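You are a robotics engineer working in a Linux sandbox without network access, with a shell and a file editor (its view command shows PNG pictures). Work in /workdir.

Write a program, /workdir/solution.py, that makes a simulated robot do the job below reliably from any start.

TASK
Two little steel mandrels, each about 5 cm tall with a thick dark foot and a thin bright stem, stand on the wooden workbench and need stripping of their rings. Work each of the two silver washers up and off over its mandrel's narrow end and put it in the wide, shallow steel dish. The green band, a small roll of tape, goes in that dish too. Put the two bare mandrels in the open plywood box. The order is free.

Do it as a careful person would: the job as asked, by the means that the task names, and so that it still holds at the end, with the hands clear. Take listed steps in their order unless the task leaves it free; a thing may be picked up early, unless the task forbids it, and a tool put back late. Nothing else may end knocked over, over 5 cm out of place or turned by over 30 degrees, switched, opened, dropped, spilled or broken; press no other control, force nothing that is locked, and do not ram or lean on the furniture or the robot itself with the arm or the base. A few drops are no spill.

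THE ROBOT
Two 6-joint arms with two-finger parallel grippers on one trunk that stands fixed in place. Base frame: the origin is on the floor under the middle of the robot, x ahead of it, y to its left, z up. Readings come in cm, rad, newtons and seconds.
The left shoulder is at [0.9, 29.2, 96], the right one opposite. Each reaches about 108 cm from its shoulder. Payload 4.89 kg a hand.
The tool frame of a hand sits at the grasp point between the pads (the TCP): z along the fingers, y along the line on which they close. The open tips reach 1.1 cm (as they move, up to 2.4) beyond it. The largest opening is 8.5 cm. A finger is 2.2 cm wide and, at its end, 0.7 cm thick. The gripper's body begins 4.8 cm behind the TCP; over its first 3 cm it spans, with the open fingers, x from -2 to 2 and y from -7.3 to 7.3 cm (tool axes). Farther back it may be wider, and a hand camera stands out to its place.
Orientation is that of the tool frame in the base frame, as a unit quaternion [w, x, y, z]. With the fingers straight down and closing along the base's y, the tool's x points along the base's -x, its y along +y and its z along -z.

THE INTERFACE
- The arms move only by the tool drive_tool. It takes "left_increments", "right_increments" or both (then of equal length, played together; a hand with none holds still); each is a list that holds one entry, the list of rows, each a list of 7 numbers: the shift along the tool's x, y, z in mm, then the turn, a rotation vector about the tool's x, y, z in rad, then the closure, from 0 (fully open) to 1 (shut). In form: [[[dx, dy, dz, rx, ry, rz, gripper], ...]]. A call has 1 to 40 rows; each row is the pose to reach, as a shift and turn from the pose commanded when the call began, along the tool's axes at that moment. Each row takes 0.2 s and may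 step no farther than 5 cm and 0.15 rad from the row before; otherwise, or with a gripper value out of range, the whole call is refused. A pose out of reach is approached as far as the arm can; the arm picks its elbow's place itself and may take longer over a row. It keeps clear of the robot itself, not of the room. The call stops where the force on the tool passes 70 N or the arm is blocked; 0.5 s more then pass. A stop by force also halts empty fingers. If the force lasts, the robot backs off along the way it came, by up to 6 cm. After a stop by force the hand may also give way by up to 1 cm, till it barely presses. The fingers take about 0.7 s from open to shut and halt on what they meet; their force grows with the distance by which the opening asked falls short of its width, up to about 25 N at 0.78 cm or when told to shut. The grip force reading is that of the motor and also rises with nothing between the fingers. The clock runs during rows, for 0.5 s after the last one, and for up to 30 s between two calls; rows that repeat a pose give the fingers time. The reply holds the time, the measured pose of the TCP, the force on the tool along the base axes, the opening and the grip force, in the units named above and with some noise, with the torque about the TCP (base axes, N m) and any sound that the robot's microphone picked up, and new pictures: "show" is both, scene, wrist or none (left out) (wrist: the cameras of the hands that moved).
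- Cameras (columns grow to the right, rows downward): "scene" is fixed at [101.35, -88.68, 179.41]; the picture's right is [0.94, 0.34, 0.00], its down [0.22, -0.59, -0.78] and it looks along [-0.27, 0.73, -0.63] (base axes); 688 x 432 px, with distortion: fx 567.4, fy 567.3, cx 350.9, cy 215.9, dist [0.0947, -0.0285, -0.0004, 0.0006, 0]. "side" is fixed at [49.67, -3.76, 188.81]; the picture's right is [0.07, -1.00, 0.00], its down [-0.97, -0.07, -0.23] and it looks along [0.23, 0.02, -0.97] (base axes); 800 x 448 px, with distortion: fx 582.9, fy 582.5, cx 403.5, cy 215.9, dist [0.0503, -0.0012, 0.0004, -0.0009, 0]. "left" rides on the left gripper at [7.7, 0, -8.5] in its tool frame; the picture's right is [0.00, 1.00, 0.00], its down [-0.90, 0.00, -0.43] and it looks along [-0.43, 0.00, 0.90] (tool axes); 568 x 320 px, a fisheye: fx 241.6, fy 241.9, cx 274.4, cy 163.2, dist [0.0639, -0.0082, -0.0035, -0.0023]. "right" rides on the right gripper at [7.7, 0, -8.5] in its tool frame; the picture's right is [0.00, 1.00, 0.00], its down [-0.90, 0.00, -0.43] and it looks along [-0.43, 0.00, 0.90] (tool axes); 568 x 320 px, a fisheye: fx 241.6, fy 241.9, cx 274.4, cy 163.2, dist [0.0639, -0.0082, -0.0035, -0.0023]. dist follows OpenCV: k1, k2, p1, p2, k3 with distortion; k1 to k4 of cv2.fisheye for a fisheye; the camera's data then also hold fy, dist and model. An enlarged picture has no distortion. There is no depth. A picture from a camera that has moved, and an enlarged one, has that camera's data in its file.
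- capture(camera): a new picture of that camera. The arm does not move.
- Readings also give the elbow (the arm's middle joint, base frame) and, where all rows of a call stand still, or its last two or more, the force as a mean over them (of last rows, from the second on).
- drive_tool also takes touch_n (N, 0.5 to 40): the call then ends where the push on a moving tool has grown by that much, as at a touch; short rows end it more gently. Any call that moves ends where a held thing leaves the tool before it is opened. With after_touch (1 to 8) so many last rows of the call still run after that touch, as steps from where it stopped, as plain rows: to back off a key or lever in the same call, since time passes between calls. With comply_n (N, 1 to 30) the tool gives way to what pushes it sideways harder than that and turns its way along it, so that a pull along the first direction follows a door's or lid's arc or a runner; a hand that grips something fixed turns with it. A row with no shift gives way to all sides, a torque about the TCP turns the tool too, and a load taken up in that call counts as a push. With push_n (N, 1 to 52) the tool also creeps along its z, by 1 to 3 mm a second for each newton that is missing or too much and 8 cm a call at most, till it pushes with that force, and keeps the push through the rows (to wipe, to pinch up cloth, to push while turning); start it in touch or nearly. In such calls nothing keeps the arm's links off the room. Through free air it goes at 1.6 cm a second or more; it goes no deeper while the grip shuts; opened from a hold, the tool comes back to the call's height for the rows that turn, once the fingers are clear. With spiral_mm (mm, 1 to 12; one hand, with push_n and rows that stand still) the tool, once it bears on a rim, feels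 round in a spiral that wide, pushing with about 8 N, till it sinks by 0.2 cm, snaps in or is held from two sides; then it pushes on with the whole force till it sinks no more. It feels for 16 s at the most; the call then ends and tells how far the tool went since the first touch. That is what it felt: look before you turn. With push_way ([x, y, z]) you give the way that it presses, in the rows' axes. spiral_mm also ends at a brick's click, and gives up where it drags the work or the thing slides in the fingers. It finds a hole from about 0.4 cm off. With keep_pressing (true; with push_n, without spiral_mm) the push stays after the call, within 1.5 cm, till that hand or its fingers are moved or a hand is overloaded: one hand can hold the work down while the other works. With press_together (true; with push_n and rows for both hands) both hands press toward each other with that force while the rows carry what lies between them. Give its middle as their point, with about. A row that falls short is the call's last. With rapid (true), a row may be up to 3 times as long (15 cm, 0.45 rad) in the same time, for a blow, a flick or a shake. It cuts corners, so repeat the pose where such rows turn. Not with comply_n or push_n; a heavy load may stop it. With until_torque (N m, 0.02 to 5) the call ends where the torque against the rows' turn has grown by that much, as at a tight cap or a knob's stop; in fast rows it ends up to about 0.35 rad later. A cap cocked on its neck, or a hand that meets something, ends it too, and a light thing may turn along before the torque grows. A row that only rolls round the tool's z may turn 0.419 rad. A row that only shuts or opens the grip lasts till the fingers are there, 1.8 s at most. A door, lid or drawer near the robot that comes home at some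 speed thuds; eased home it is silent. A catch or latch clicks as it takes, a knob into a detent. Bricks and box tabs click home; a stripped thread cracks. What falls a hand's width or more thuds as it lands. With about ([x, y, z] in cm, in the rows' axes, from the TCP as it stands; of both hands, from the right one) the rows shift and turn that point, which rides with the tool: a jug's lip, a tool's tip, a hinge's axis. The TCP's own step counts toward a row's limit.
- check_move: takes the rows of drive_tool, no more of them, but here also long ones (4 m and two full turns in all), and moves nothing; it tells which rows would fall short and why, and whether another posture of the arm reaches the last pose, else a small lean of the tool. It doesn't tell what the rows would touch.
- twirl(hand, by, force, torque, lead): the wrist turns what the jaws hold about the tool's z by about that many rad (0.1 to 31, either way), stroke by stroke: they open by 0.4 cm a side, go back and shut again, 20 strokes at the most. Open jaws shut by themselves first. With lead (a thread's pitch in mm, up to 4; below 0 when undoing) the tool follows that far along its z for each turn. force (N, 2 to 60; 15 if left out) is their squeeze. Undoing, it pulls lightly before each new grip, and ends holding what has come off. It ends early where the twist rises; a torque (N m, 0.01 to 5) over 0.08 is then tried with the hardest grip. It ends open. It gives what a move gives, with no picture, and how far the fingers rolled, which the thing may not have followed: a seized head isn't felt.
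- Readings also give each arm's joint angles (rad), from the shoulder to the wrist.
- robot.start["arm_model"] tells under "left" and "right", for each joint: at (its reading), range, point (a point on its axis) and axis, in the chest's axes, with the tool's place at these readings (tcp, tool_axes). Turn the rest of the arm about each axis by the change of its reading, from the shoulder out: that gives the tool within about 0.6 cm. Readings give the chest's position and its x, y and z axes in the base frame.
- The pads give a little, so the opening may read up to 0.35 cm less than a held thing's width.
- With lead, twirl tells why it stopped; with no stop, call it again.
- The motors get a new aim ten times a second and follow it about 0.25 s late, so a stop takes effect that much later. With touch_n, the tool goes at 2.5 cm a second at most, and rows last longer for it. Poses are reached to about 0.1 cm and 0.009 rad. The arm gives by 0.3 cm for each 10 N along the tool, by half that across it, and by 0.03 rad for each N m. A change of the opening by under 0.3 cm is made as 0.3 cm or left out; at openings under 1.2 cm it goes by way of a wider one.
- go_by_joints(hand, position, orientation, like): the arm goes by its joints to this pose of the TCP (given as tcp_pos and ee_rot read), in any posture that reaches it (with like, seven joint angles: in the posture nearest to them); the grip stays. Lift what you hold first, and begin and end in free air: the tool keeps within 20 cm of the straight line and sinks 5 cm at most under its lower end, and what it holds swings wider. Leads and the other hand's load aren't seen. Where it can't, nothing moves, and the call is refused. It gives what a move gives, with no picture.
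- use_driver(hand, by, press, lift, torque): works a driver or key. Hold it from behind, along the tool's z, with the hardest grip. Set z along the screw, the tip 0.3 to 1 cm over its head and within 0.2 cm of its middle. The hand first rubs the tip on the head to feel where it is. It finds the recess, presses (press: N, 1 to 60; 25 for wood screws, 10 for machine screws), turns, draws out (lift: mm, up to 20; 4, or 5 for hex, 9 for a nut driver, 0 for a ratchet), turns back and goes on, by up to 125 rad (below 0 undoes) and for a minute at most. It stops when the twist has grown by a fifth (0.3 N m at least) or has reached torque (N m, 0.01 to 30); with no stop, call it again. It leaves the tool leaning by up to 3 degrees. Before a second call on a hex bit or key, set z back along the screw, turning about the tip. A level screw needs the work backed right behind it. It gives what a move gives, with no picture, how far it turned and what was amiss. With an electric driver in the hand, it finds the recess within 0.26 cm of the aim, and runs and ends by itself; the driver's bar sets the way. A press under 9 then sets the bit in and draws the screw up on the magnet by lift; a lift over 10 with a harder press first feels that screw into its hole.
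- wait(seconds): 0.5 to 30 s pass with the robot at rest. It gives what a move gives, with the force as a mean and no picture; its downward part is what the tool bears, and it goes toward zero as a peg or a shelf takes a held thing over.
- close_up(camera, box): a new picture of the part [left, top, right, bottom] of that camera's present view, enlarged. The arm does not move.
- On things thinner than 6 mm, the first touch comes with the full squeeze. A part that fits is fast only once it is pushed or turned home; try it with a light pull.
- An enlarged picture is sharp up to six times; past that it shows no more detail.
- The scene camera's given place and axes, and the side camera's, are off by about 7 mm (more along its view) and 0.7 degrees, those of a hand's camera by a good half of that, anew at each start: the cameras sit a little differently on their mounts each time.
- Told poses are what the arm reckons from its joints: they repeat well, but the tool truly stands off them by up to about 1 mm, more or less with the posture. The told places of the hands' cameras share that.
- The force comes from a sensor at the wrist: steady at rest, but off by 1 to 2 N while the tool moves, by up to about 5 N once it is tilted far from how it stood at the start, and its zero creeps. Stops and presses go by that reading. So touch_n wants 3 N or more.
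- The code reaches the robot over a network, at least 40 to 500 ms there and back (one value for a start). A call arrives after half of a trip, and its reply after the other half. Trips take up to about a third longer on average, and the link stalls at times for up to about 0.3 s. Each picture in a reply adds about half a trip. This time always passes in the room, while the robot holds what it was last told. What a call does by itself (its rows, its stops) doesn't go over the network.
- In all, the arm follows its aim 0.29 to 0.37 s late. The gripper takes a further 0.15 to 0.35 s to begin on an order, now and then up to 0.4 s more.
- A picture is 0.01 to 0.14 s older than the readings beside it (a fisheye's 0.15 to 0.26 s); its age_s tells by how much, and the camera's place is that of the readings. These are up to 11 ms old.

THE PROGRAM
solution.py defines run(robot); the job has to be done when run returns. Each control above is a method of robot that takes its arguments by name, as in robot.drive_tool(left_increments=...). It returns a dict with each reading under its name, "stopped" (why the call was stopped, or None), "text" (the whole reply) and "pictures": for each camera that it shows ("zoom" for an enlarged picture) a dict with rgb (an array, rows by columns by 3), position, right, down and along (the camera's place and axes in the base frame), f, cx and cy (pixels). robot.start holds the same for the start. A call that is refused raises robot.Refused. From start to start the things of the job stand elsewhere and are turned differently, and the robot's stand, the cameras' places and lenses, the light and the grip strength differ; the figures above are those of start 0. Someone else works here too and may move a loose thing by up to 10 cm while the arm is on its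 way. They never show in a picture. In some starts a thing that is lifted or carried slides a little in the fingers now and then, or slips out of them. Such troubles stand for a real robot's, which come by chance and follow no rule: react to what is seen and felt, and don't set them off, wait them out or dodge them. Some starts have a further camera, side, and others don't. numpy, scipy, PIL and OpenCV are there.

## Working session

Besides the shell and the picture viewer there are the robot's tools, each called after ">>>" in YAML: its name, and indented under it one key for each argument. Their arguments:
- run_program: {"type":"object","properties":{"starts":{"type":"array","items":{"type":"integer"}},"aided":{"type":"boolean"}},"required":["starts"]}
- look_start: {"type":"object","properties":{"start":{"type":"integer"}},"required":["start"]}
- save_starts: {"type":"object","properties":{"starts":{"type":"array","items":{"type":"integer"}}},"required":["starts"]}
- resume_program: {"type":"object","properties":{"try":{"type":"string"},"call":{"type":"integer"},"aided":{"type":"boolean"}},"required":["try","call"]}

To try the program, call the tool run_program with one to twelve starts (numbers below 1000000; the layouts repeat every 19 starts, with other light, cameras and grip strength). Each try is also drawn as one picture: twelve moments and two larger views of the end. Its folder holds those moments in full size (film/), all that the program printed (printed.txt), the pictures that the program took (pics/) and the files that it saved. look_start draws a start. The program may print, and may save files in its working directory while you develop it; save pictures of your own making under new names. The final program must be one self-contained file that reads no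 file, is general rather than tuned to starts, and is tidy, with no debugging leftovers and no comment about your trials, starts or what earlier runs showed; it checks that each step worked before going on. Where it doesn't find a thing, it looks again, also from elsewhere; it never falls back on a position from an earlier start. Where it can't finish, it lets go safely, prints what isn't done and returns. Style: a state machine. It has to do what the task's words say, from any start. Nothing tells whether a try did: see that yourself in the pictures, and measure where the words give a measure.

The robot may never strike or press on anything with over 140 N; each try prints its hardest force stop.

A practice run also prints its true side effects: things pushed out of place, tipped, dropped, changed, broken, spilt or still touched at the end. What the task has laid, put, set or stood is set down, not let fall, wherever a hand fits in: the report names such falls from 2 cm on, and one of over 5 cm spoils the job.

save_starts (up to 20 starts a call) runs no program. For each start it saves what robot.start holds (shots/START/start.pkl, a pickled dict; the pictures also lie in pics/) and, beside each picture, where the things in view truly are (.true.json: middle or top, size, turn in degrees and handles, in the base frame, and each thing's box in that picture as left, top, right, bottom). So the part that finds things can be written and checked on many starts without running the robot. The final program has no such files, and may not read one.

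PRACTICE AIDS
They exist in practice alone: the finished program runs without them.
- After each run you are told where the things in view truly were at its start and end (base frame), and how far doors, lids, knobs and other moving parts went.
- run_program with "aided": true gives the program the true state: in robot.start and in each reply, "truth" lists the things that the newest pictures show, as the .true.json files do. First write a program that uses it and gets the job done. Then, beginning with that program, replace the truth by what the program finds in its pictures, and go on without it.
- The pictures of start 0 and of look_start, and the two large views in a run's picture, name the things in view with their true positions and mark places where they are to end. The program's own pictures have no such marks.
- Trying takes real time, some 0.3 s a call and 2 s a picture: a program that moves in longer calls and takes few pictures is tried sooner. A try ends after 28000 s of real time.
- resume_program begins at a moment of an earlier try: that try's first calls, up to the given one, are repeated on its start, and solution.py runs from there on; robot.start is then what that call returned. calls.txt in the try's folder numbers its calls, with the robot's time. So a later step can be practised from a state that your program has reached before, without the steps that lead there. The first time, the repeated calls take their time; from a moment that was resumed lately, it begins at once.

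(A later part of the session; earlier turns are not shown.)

View /workdir/view/scene_0.png

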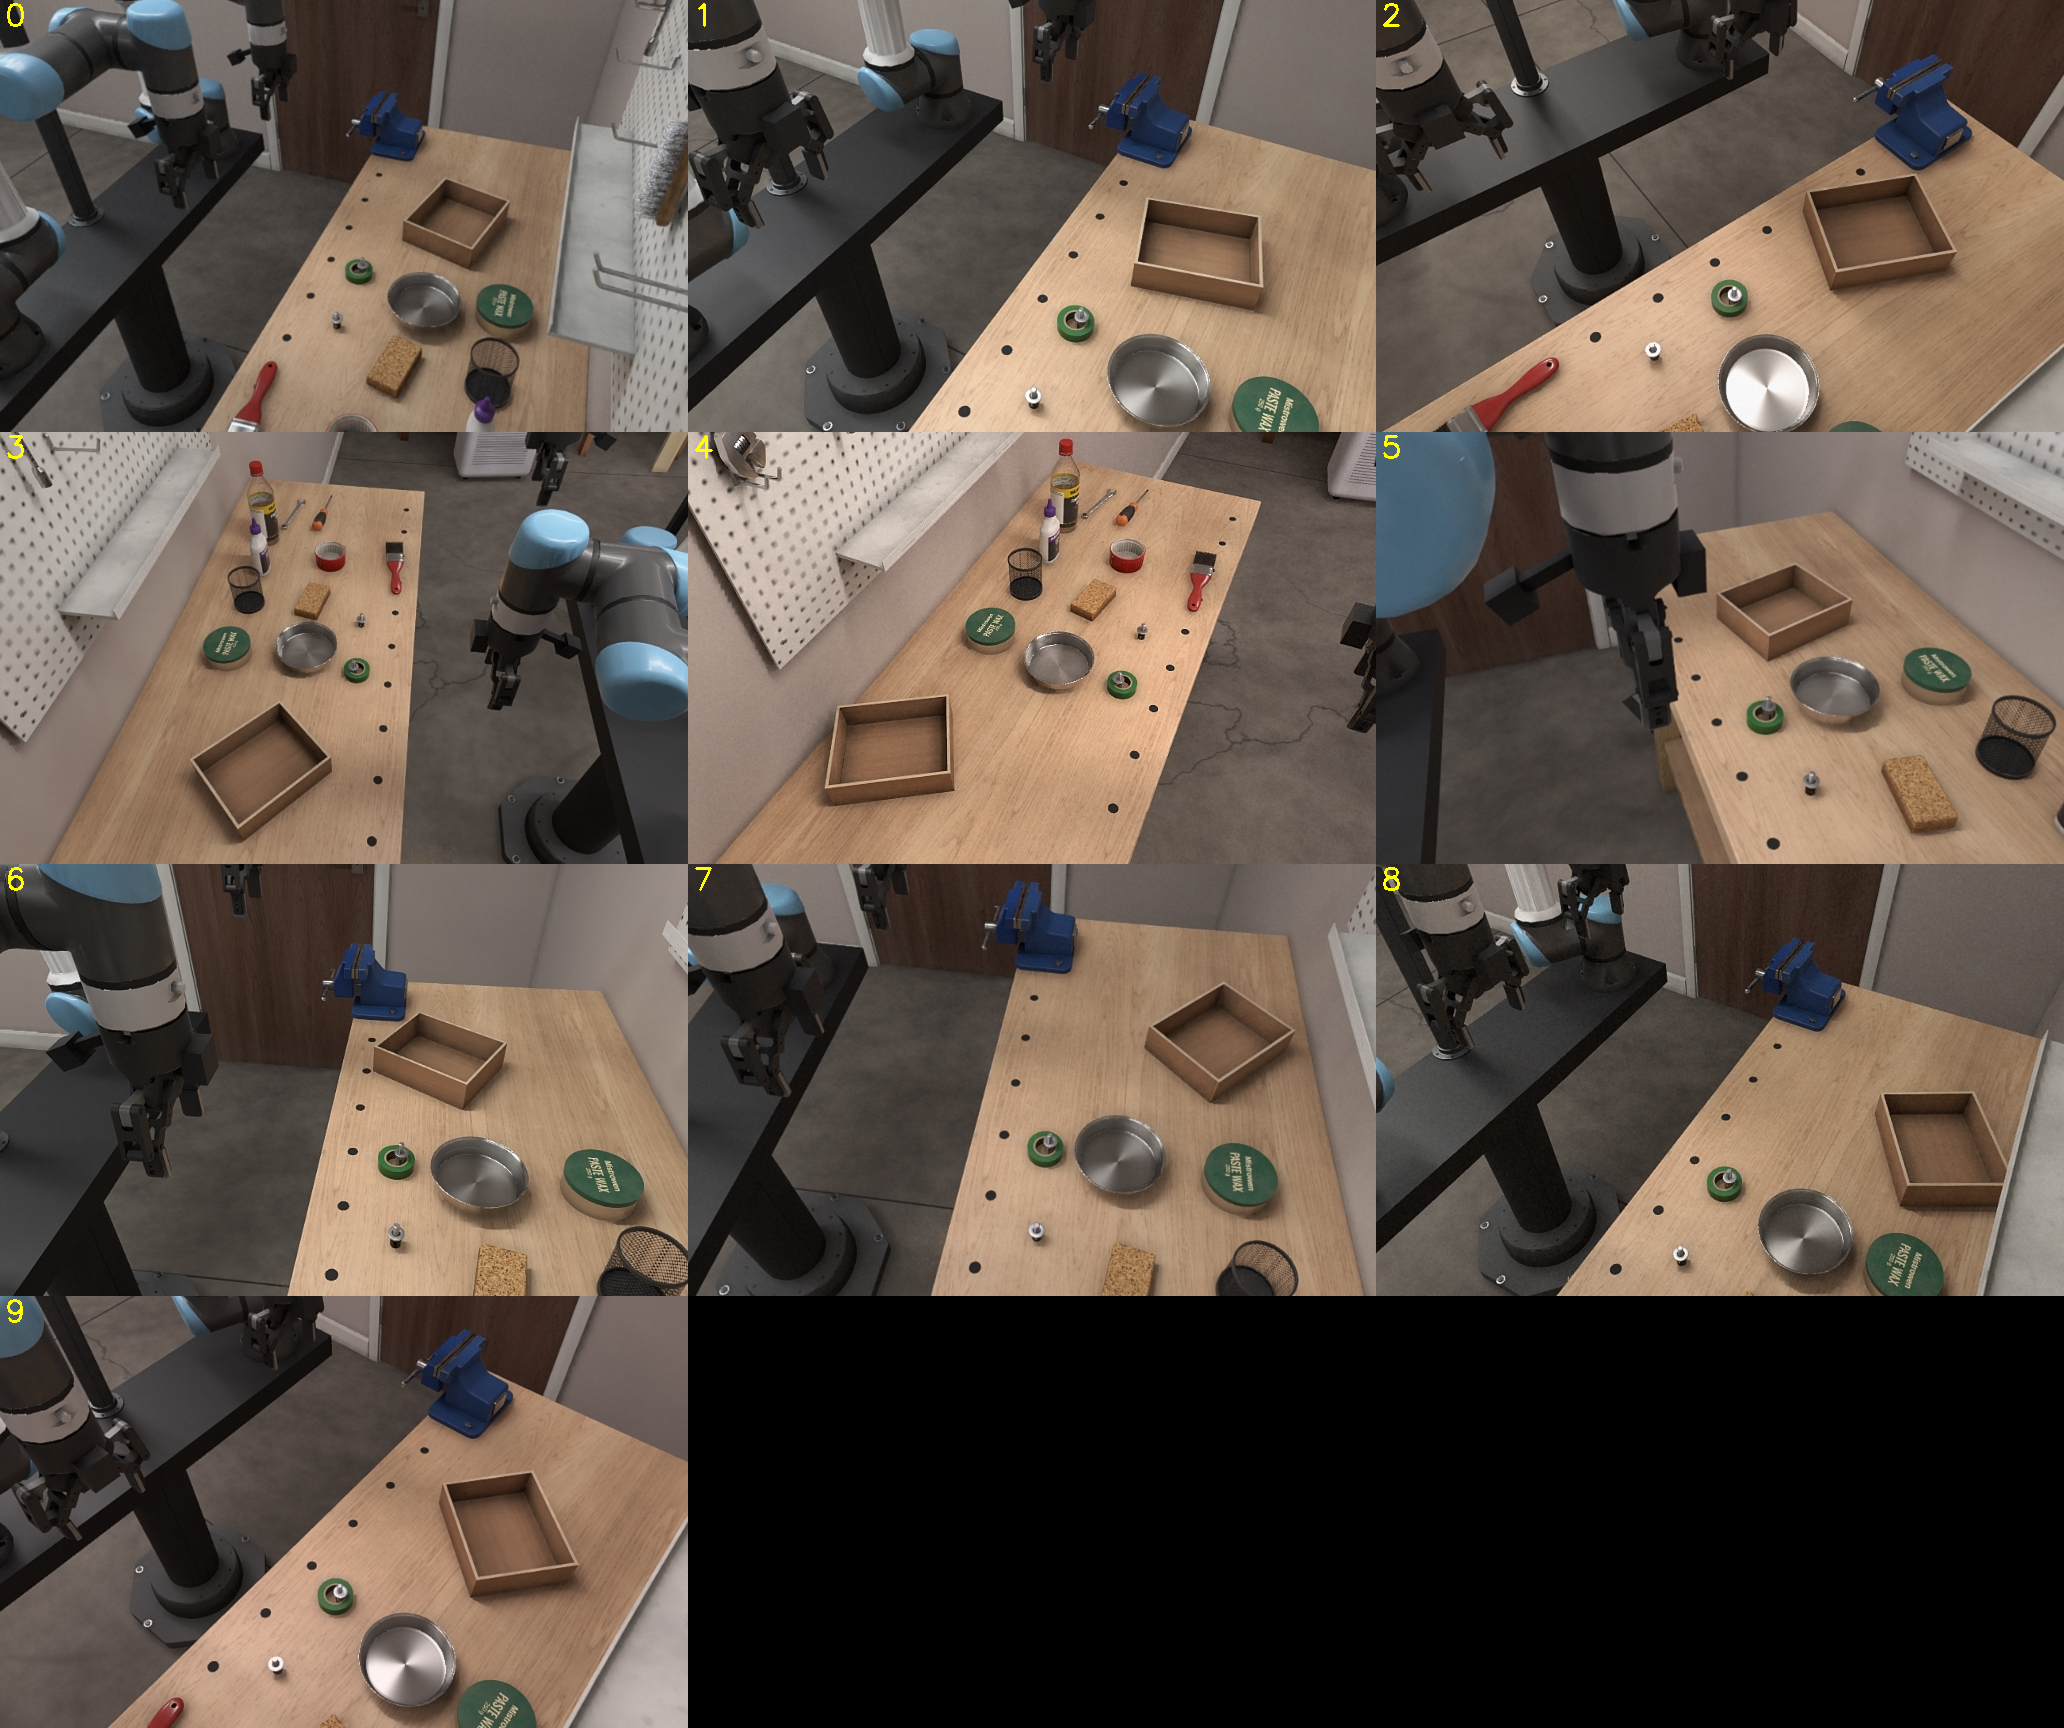

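View /workdir/view/side_10.png

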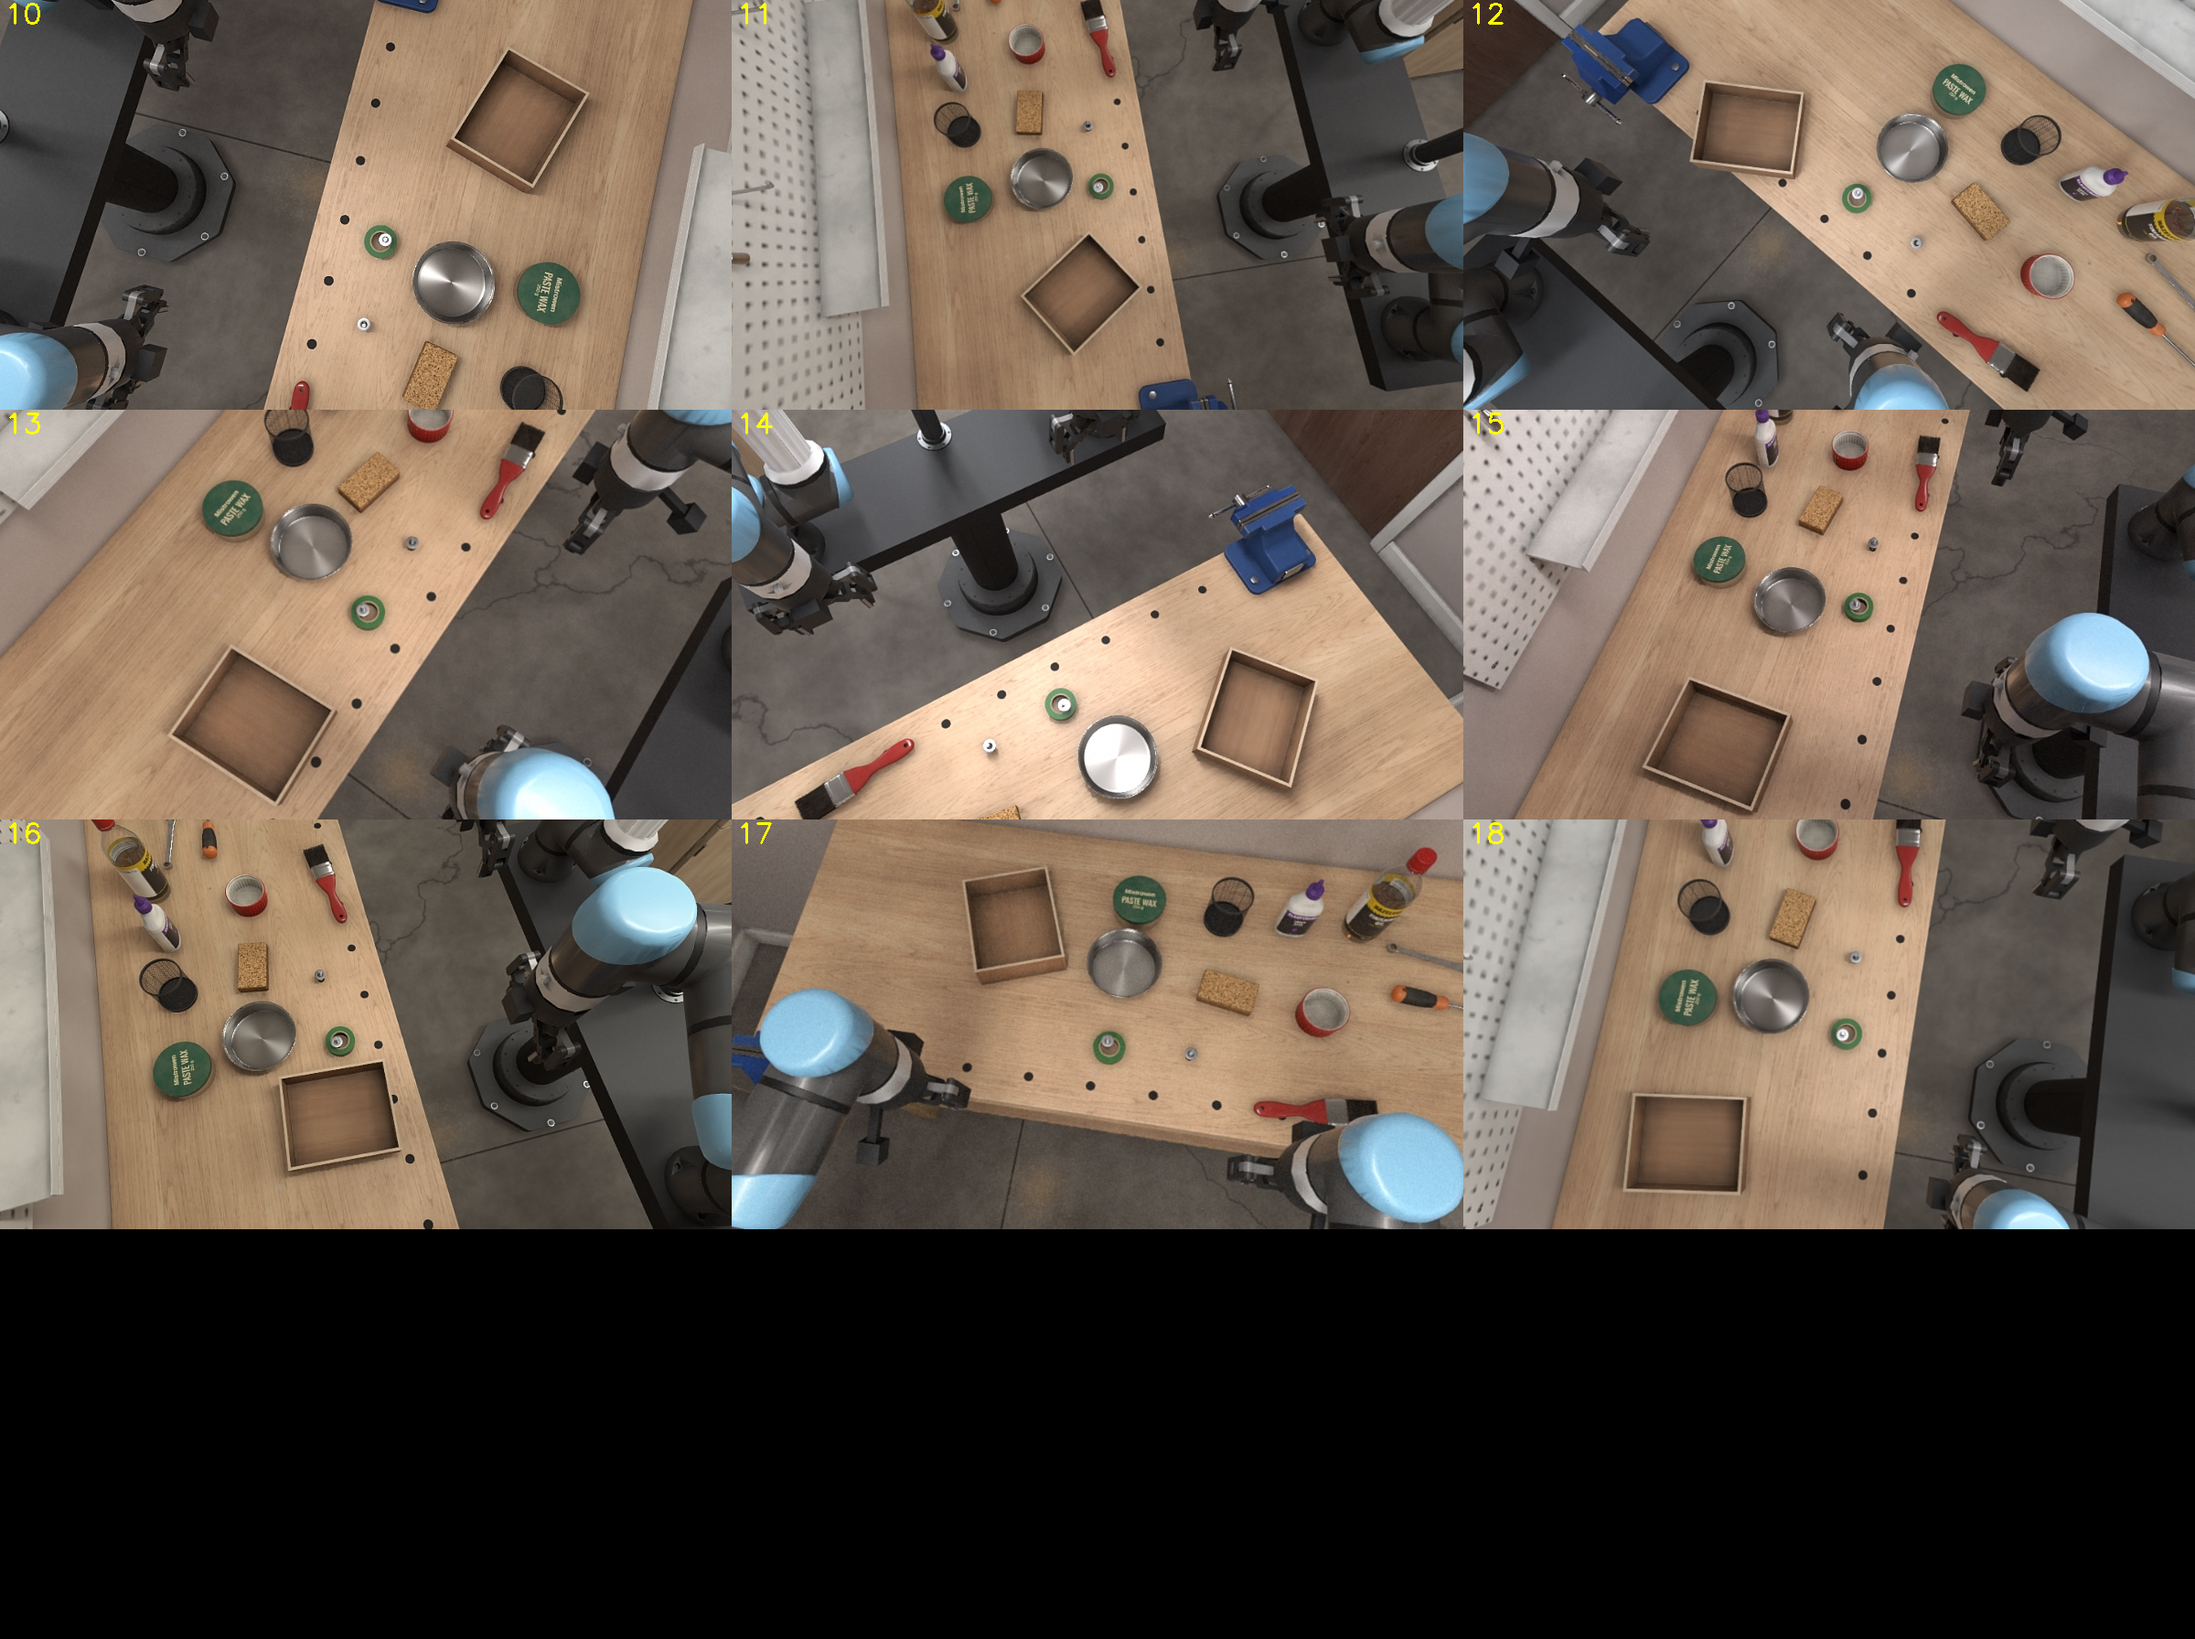

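```bash
cd /workdir; mkdir -p dev; cat > dev/base0.py <<'EOF'
import numpy as np, cv2, time, pickle
from scipy.spatial.transform import Rotation as Rot

def quat_R(q): return Rot.from_quat([q[1],q[2],q[3],q[0]]).as_matrix()
DOWN=np.diag([-1.,1,-1])
def pose(r,h): return np.array(r[h+'_tcp_pos'],float), quat_R(r[h+'_ee_rot'])
def orient(yaw,tilt=0):
    return Rot.from_euler('z',yaw).as_matrix()@Rot.from_euler('y',-tilt).as_matrix()@DOWN
class B:
    def __init__(s,robot):
        s.robot=robot; s.r=robot.start; s.g={'left':0,'right':0}; s.log=[]
    def move(s,h,p,R=None,g=None,step=3.0,hold=1,**kw):
        p0,R0=pose(s.r,h)
        if R is None: R=R0
        if g is not None: s.g[h]=g
        d=R0.T@(np.array(p)-p0); w=Rot.from_matrix(R0.T@R).as_rotvec()
        n=int(max(1,np.ceil(np.linalg.norm(d)/step),np.ceil(np.linalg.norm(w)/0.13)))
        rows=[[*(d*10*k/n),*(w*k/n),s.g[h]] for k in list(range(1,n+1))+[n]*hold]
        t=time.time()
        s.r=s.robot.drive_tool(**{h+'_increments':[[[float(x) for x in r] for r in rows]]},**kw)
        print('move',h,np.round(p,2),'->',s.r[h+'_tcp_pos'],s.r[h+'_ee_rot'],'w',s.r[h+'_width'],'F',s.r[h+'_wrist_force'],s.r[h+'_gripper_force'],s.r['stopped'],'t',s.r['t'],'real %.1f'%(time.time()-t))
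        return s.r
EOF
cat dev/base0.py > solution.py; cat >> solution.py <<'EOF'
def run(robot):
    import os,sys
    print(os.getcwd(), sys.version, cv2.__version__)
    b=B(robot)
    print(robot.start.keys())
    r=b.move('right',[72,-19,112],orient(0),show='wrist')
    print(r['text']); print(r.keys()); print({k:v for k,v in r['pictures']['right'].items() if k!='rgb'})
    r=b.move('right',[72,-19,99],orient(0),show='wrist')
    t=time.time()
    r=robot.close_up(camera='right',box=[224,150,324,250]); print(time.time()-t,r['text']); print(r.keys()); print({k:(v if k!='rgb' else v.shape) for k,v in r['pictures']['zoom'].items()})
    r=b.move('right',[72,-19,95],orient(0),g=0.55,hold=4,show='wrist')
    r=robot.close_up(camera='right',box=[194,150,354,280]); print({k:(v if k!='rgb' else v.shape) for k,v in r['pictures']['zoom'].items()})
    r=b.move('right',[72,-19,99],orient(0),g=1,hold=5,show='wrist')
    r=robot.close_up(camera='right',box=[194,150,354,280])
    r=b.move('right',[72,-3,99],orient(0),g=0,hold=4,show='wrist')
    r=robot.close_up(camera='right',box=[194,120,354,250])
    r=b.move('right',[72,-3,97],orient(0,0.6),g=0,hold=4,show='wrist')
    r=robot.close_up(camera='right',box=[194,60,354,190])
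    r=b.move('right',[72,-19,97],orient(0,0.6),g=0,hold=4,show='wrist')
    r=robot.close_up(camera='right',box=[194,60,354,190])
    r=b.move('right',[80,-9,115],orient(0,0.0),g=0,hold=1,show='both')
    t=time.time()
    r=robot.capture(camera='right'); print(time.time()-t,r['text'])
    r=robot.check_move(right_increments=[[[-300,0,0,0,0,0,0]]]); print(r['text'], r.keys())
    r=b.move('right',[60,-30,115],orient(0,0.0),g=0,hold=1)
    r=robot.close_up(camera='scene',box=[310,240,400,340])
EOF
```

```text
(no output)
```

>>> run_program:
  starts: [0]

```text
start 0: the program ran to its end; ended at 25 s after 18 calls; force stops 0; side effects: none; picture: runs/002_start0/film.png
truly, at the start (base frame, cm): washer middle [72.0, -3.0, 90.9], turned 180.0 degrees; steel parts dish middle [87.4, -9.1, 90.1], turned 87.0 degrees; washer middle [72.0, -19.0, 90.5], turned 180.0 degrees; insulating tape middle [71.2, -3.5, 88.9], turned 180.0 degrees; 18 mm dowel bit middle [71.9, -3.1, 90.5], turned 180.0 degrees; plywood box middle [88.2, 18.8, 91.1], turned -105.0 degrees; 16 mm dowel bit middle [72.0, -19.0, 90.2], turned 180.0 degrees; oil brush middle [65.0, -43.0, 88.8], turned -84.0 degrees
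truly, at the end (base frame, cm): washer middle [72.0, -3.0, 90.9], turned 180.0 degrees; steel parts dish middle [87.4, -9.1, 90.1], turned 87.0 degrees; washer middle [72.0, -19.0, 90.5], turned 180.0 degrees; insulating tape middle [71.2, -3.5, 88.9], turned 180.0 degrees; 18 mm dowel bit middle [71.9, -3.1, 90.5], turned 180.0 degrees; plywood box middle [88.2, 18.8, 91.1], turned -105.0 degrees; 16 mm dowel bit middle [72.0, -19.0, 90.2], turned 180.0 degrees; oil brush middle [65.0, -43.0, 88.8], turned -84.0 degrees; sanding block middle [86.0, -25.0, 89.5], turned -100.0 degrees; oil dish middle [84.0, -43.0, 90.3], turned 180.0 degrees
truly, parts that move: right side bench drawer slides from 0 (shut) to 385 (open) mm: 0 at the start, 0 to 0 on the way, 0 at the end; left side bench drawer slides from 0 (shut) to 385 (open) mm: 0 at the start, 0 to 0 on the way, 0 at the end
right_ee_rot', 'right_wrist_force', 'right_ft_torque', 'right_width', 'right_gripper_force', 'right_joint angles', 'right_elbow', "right joints allow a turn about the tool's z of", 'chest position', 'chest axes', 'pictures'])
{'position': array([ 64.41, -19.  , 120.52]), 'right': array([-3.e-04,  1.e+00,  8.e-04]), 'down': array([ 0.9041, -0.    ,  0.4274]), 'along': array([ 4.274e-01,  8.000e-04, -9.041e-01]), 'f': 241.6, 'cx': 274.4, 'cy': 163.2, 'fy': 241.9, 'dist': array([ 0.0639, -0.0082, -0.0035, -0.0023]), 'model': 'fisheye', 'age_s': 0.236}
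move right [ 72 -19  99] -> [72.1, -19.02, 99.04] [-0.001, 0.0, 1.0, 0.0] w 8.53 F [0.5, 1.1, 0.7] 0.1 None t 4.8 real 2.8
1.073932409286499 5.41 times; it has an f, cx and cy of its own
dict_keys(['stopped', 'text', '5.41 times; it has an f, cx and cy of its own', 'pictures'])
{'position': array([ 64.51, -19.08, 107.56]), 'right': array([3.e-04, 1.e+00, 1.e-03]), 'down': array([ 9.037e-01, -7.000e-04,  4.283e-01]), 'along': array([ 4.283e-01,  7.000e-04, -9.037e-01]), 'f': 1307.2, 'cx': 286.2, 'cy': 73.9, 'age_s': 0.24, 'rgb': (568, 568, 3)}
move right [ 72 -19  95] -> [72.0, -19.06, 95.0] [0.001, 0.0, 1.0, 0.001] w 3.88 F [-0.3, 0.5, 0.1] 0.1 None t 7.0 real 2.7
{'position': array([ 64.38, -19.13, 103.53]), 'right': array([2.e-04, 1.e+00, 3.e-03]), 'down': array([ 0.9018, -0.0015,  0.4322]), 'along': array([ 0.4322,  0.0026, -0.9018]), 'f': 776.8, 'cx': 285.4, 'cy': 98.6, 'age_s': 0.244, 'rgb': (568, 568, 3)}
move right [ 72 -19  99] -> [71.98, -18.95, 98.95] [0.001, 0.0, 1.0, 0.001] w 0.0 F [0.6, 0.8, 0.3] 19.8 None t 9.4 real 3.2
move right [72 -3 99] -> [71.95, -3.03, 99.03] [0.001, 0.001, 1.0, -0.002] w 8.48 F [0.0, 0.0, 0.0] 0.0 None t 12.4 real 3.5
move right [72 -3 97] -> [72.04, -2.95, 96.96] [0.295, 0.0, 0.956, 0.001] w 8.48 F [0.0, 2.0, -1.1] 0.1 None t 15.2 real 2.8
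move right [ 72 -19  97] -> [72.0, -19.03, 97.05] [0.296, -0.001, 0.955, -0.001] w 8.48 F [0.6, 2.6, -1.0] 0.0 None t 18.2 real 2.9
move right [ 80  -9 115] -> [79.89, -9.11, 114.7] [0.004, 0.0, 1.0, 0.0] w 8.48 F [1.0, 0.9, 0.1] 0.1 None t 21.0 real 3.9
1.1576476097106934 taken
right hand would fall short: row 1 (row 1: joint 3 at its end (1 is at the shoulder); short by 29.8 cm and 0.0 rad; no clear posture reaches the last pose from here) dict_keys(['stopped', 'text', 'right hand would fall short', 'pictures'])
move right [ 60 -30 115] -> [59.99, -30.08, 114.99] [0.0, 0.0, 1.0, 0.001] w 8.48 F [0.5, 0.8, 0.1] 0.0 None t 24.5 real 2.1
```

```bash
cd /workdir; ls runs/002_start0 runs/002_start0/*/; head -c 2500 runs/002_start0/printed.txt; cat runs/002_start0/calls.txt | cut -c1-200; cat > dev/mont.py <<'EOF'
import sys,cv2,numpy as np
def mont(files,out,cols=3,w=None):
    ims=[cv2.imread(f) if isinstance(f,str) else f for f in files]
    if w: ims=[cv2.resize(i,(w,int(i.shape[0]*w/i.shape[1])),interpolation=cv2.INTER_AREA) for i in ims]
    W=max(i.shape[1] for i in ims)
    rows=[]
    for k in range(0,len(ims),cols):
        H=max(i.shape[0] for i in ims[k:k+cols])
        row=np.zeros((H,W*cols,3),np.uint8)
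        for j,i in enumerate(ims[k:k+cols]):
            row[:i.shape[0],j*W:j*W+i.shape[1]]=i
            if isinstance(files[k+j],str): cv2.putText(row,files[k+j].split('/')[-1][:-4],(j*W+3,14),0,0.5,(0,255,255),1)
        rows.append(row)
    cv2.imwrite(out,np.vstack(rows))
if __name__=='__main__':
    mont(sys.argv[4:],sys.argv[1],int(sys.argv[2]),int(sys.argv[3]))
EOF
python3 dev/mont.py view/a.png 3 0 runs/002_start0/pics/*zoom*.png;python3 dev/mont.py view/b.png 3 0 runs/002_start0/pics/*right.png
```

```text
runs/002_start0:
calls.txt
film
film.png
pics
printed.txt
solution.py

runs/002_start0/film/:
00_0s.png
01_0s.png
02_7s.png
03_7s.png
04_12s.png
05_12s.png
06_18s.png
07_18s.png
08_21s.png
09_21s.png
10_25s.png
11_25s.png

runs/002_start0/pics/:
000_left.json
000_left.png
000_right.json
000_right.png
000_scene.json
000_scene.png
000_side.json
000_side.png
001_right.json
001_right.png
002_right.json
002_right.png
003_zoom.json
003_zoom.png
004_right.json
004_right.png
006_zoom.json
006_zoom.png
007_right.json
007_right.png
008_zoom.json
008_zoom.png
009_right.json
009_right.png
011_zoom.json
011_zoom.png
012_right.json
012_right.png
013_zoom.json
013_zoom.png
014_right.json
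014_right.png
016_zoom.json
016_zoom.png
017_right.json
017_right.png
017_scene.json
017_scene.png
018_right.json
018_right.png
021_zoom.json
021_zoom.png
/workdir/runs/002_start0 3.13.15 (main, Aug  5 2026, 12:25:43) [GCC 15.3.0] 4.12.0
dict_keys(['stopped', 'text', 't', 'left_tcp_pos', 'left_ee_rot', 'left_wrist_force', 'left_ft_torque', 'left_width', 'left_gripper_force', 'left_joint angles', 'left_elbow', 'right_tcp_pos', 'right_ee_rot', 'right_wrist_force', 'right_ft_torque', 'right_width', 'right_gripper_force', 'right_joint angles', 'right_elbow', 'chest position', 'chest axes', 'pictures', 'arm_model'])
move right [ 72 -19 112] -> [71.99, -18.94, 111.97] [-0.001, 0.0, 1.0, 0.0] w 8.53 F [-0.4, 0.5, 0.0] 0.1 None t 2.8 real 3.7
t: 2.8
left_tcp_pos: [46.02, 11.5, 118.2]
left_ee_rot: [0.0, 0.0, 1.0, 0.0]
left_wrist_force: [0.3, 0.3, 0.1]
left_ft_torque: [-0.05, 0.05, -0.01]
left_width: 8.53
left_gripper_force: 0.0
left_joint angles: [0.382, -0.012, 0.0, 1.484, 1.471, 1.571, 0.382]
left_elbow: [5.3, 41.51, 138.5]
right_tcp_pos: [71.99, -18.94, 111.97]
right_ee_rot: [-0.001, 0.0, 1.0, 0.0]
right_wrist_force: [-0.4, 0.5, 0.0]
right_ft_torque: [-0.08, -0.05, 0.0]
right_width: 8.53
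right_gripper_force: 0.1
right_joint angles: [0.143, 0.478, 0.0, 1.03, 1.504, 1.571, 0.143]
right_elbow: [25.28, -38.52, 133.68]
right joints allow a turn about the tool's z of: [2.793, -3.142]
chest position: [-0.0, -0.0, 95.99]
chest axes: [[1.0, 0.0001, 0.0], [-0.0001, 1.0, 0.0], [0.0, 0.0, 1.0]]
dict_keys(['stopped', 'text', 't', 'left_tcp_pos', 'left_ee_rot', 'left_wrist_force', 'left_ft_torque', 'left_width', 'left_gripper_force', 'left_joint angles', 'left_elbow', 'right_tcp_pos', 'right_ee_rot', 'right_wrist_force', 'right_ft_torque', 'right_width', 'right_gripper_force', 'right_joint angles', 'right_elbow', "right joints allow a turn about the tool's z of", 'chest position', 'chest axes', 'pictures'])
{'position': array([ 64.41, -19.  , 120.52]), 'right': array([-3.e-04,  1.e+00,  8.e-04]), 'down': array([ 0.9041, -0.    ,  0.4274]), 'along': array([ 4.274e-01,  8.000e-04, -9.041e-01]), 'f': 241.6, 'cx': 274.4, 'cy': 163.2, 'fy': 241.9, 'dist': array([ 0.0639, -0.0082, -0.0035, -0.0023]), 'model': 'fisheye', 'age_s': 0.236}
move right [ 72 -19  99] -> [72.1, -19.02, 99.04] [-0.001, 0.0, 1.0, 0.0] w 8.53 F [0.5, 1.1, 0.7] 0.1 None t 4.8 real 2.8
1.073932409286499 5.41 times; it has an f, cx and cy of its own
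dict_keys(['stopped', 'text', '5.41 times; it has an f, cx and cy of its own', 'pictures'])
{'position': array([ 64.51, -19.08, 107.56]), 'right': array([3.e-04, 1.e+00, 1.e-03]), 'down': array([ 9.037e-01, -7.000e-04,1 2.8 s drive_tool
2 4.8 s drive_tool
3 5.0 s close_up
4 7.0 s drive_tool
5 7.2 s close_up
6 9.4 s drive_tool
7 9.6 s close_up
8 12.4 s drive_tool
9 12.6 s close_up
10 15.2 s drive_tool
11 15.4 s close_up
12 18.2 s drive_tool
13 18.4 s close_up
14 21.0 s drive_tool
15 21.3 s capture
16 21.4 s check_move
17 24.5 s drive_tool
18 24.6 s close_up
```

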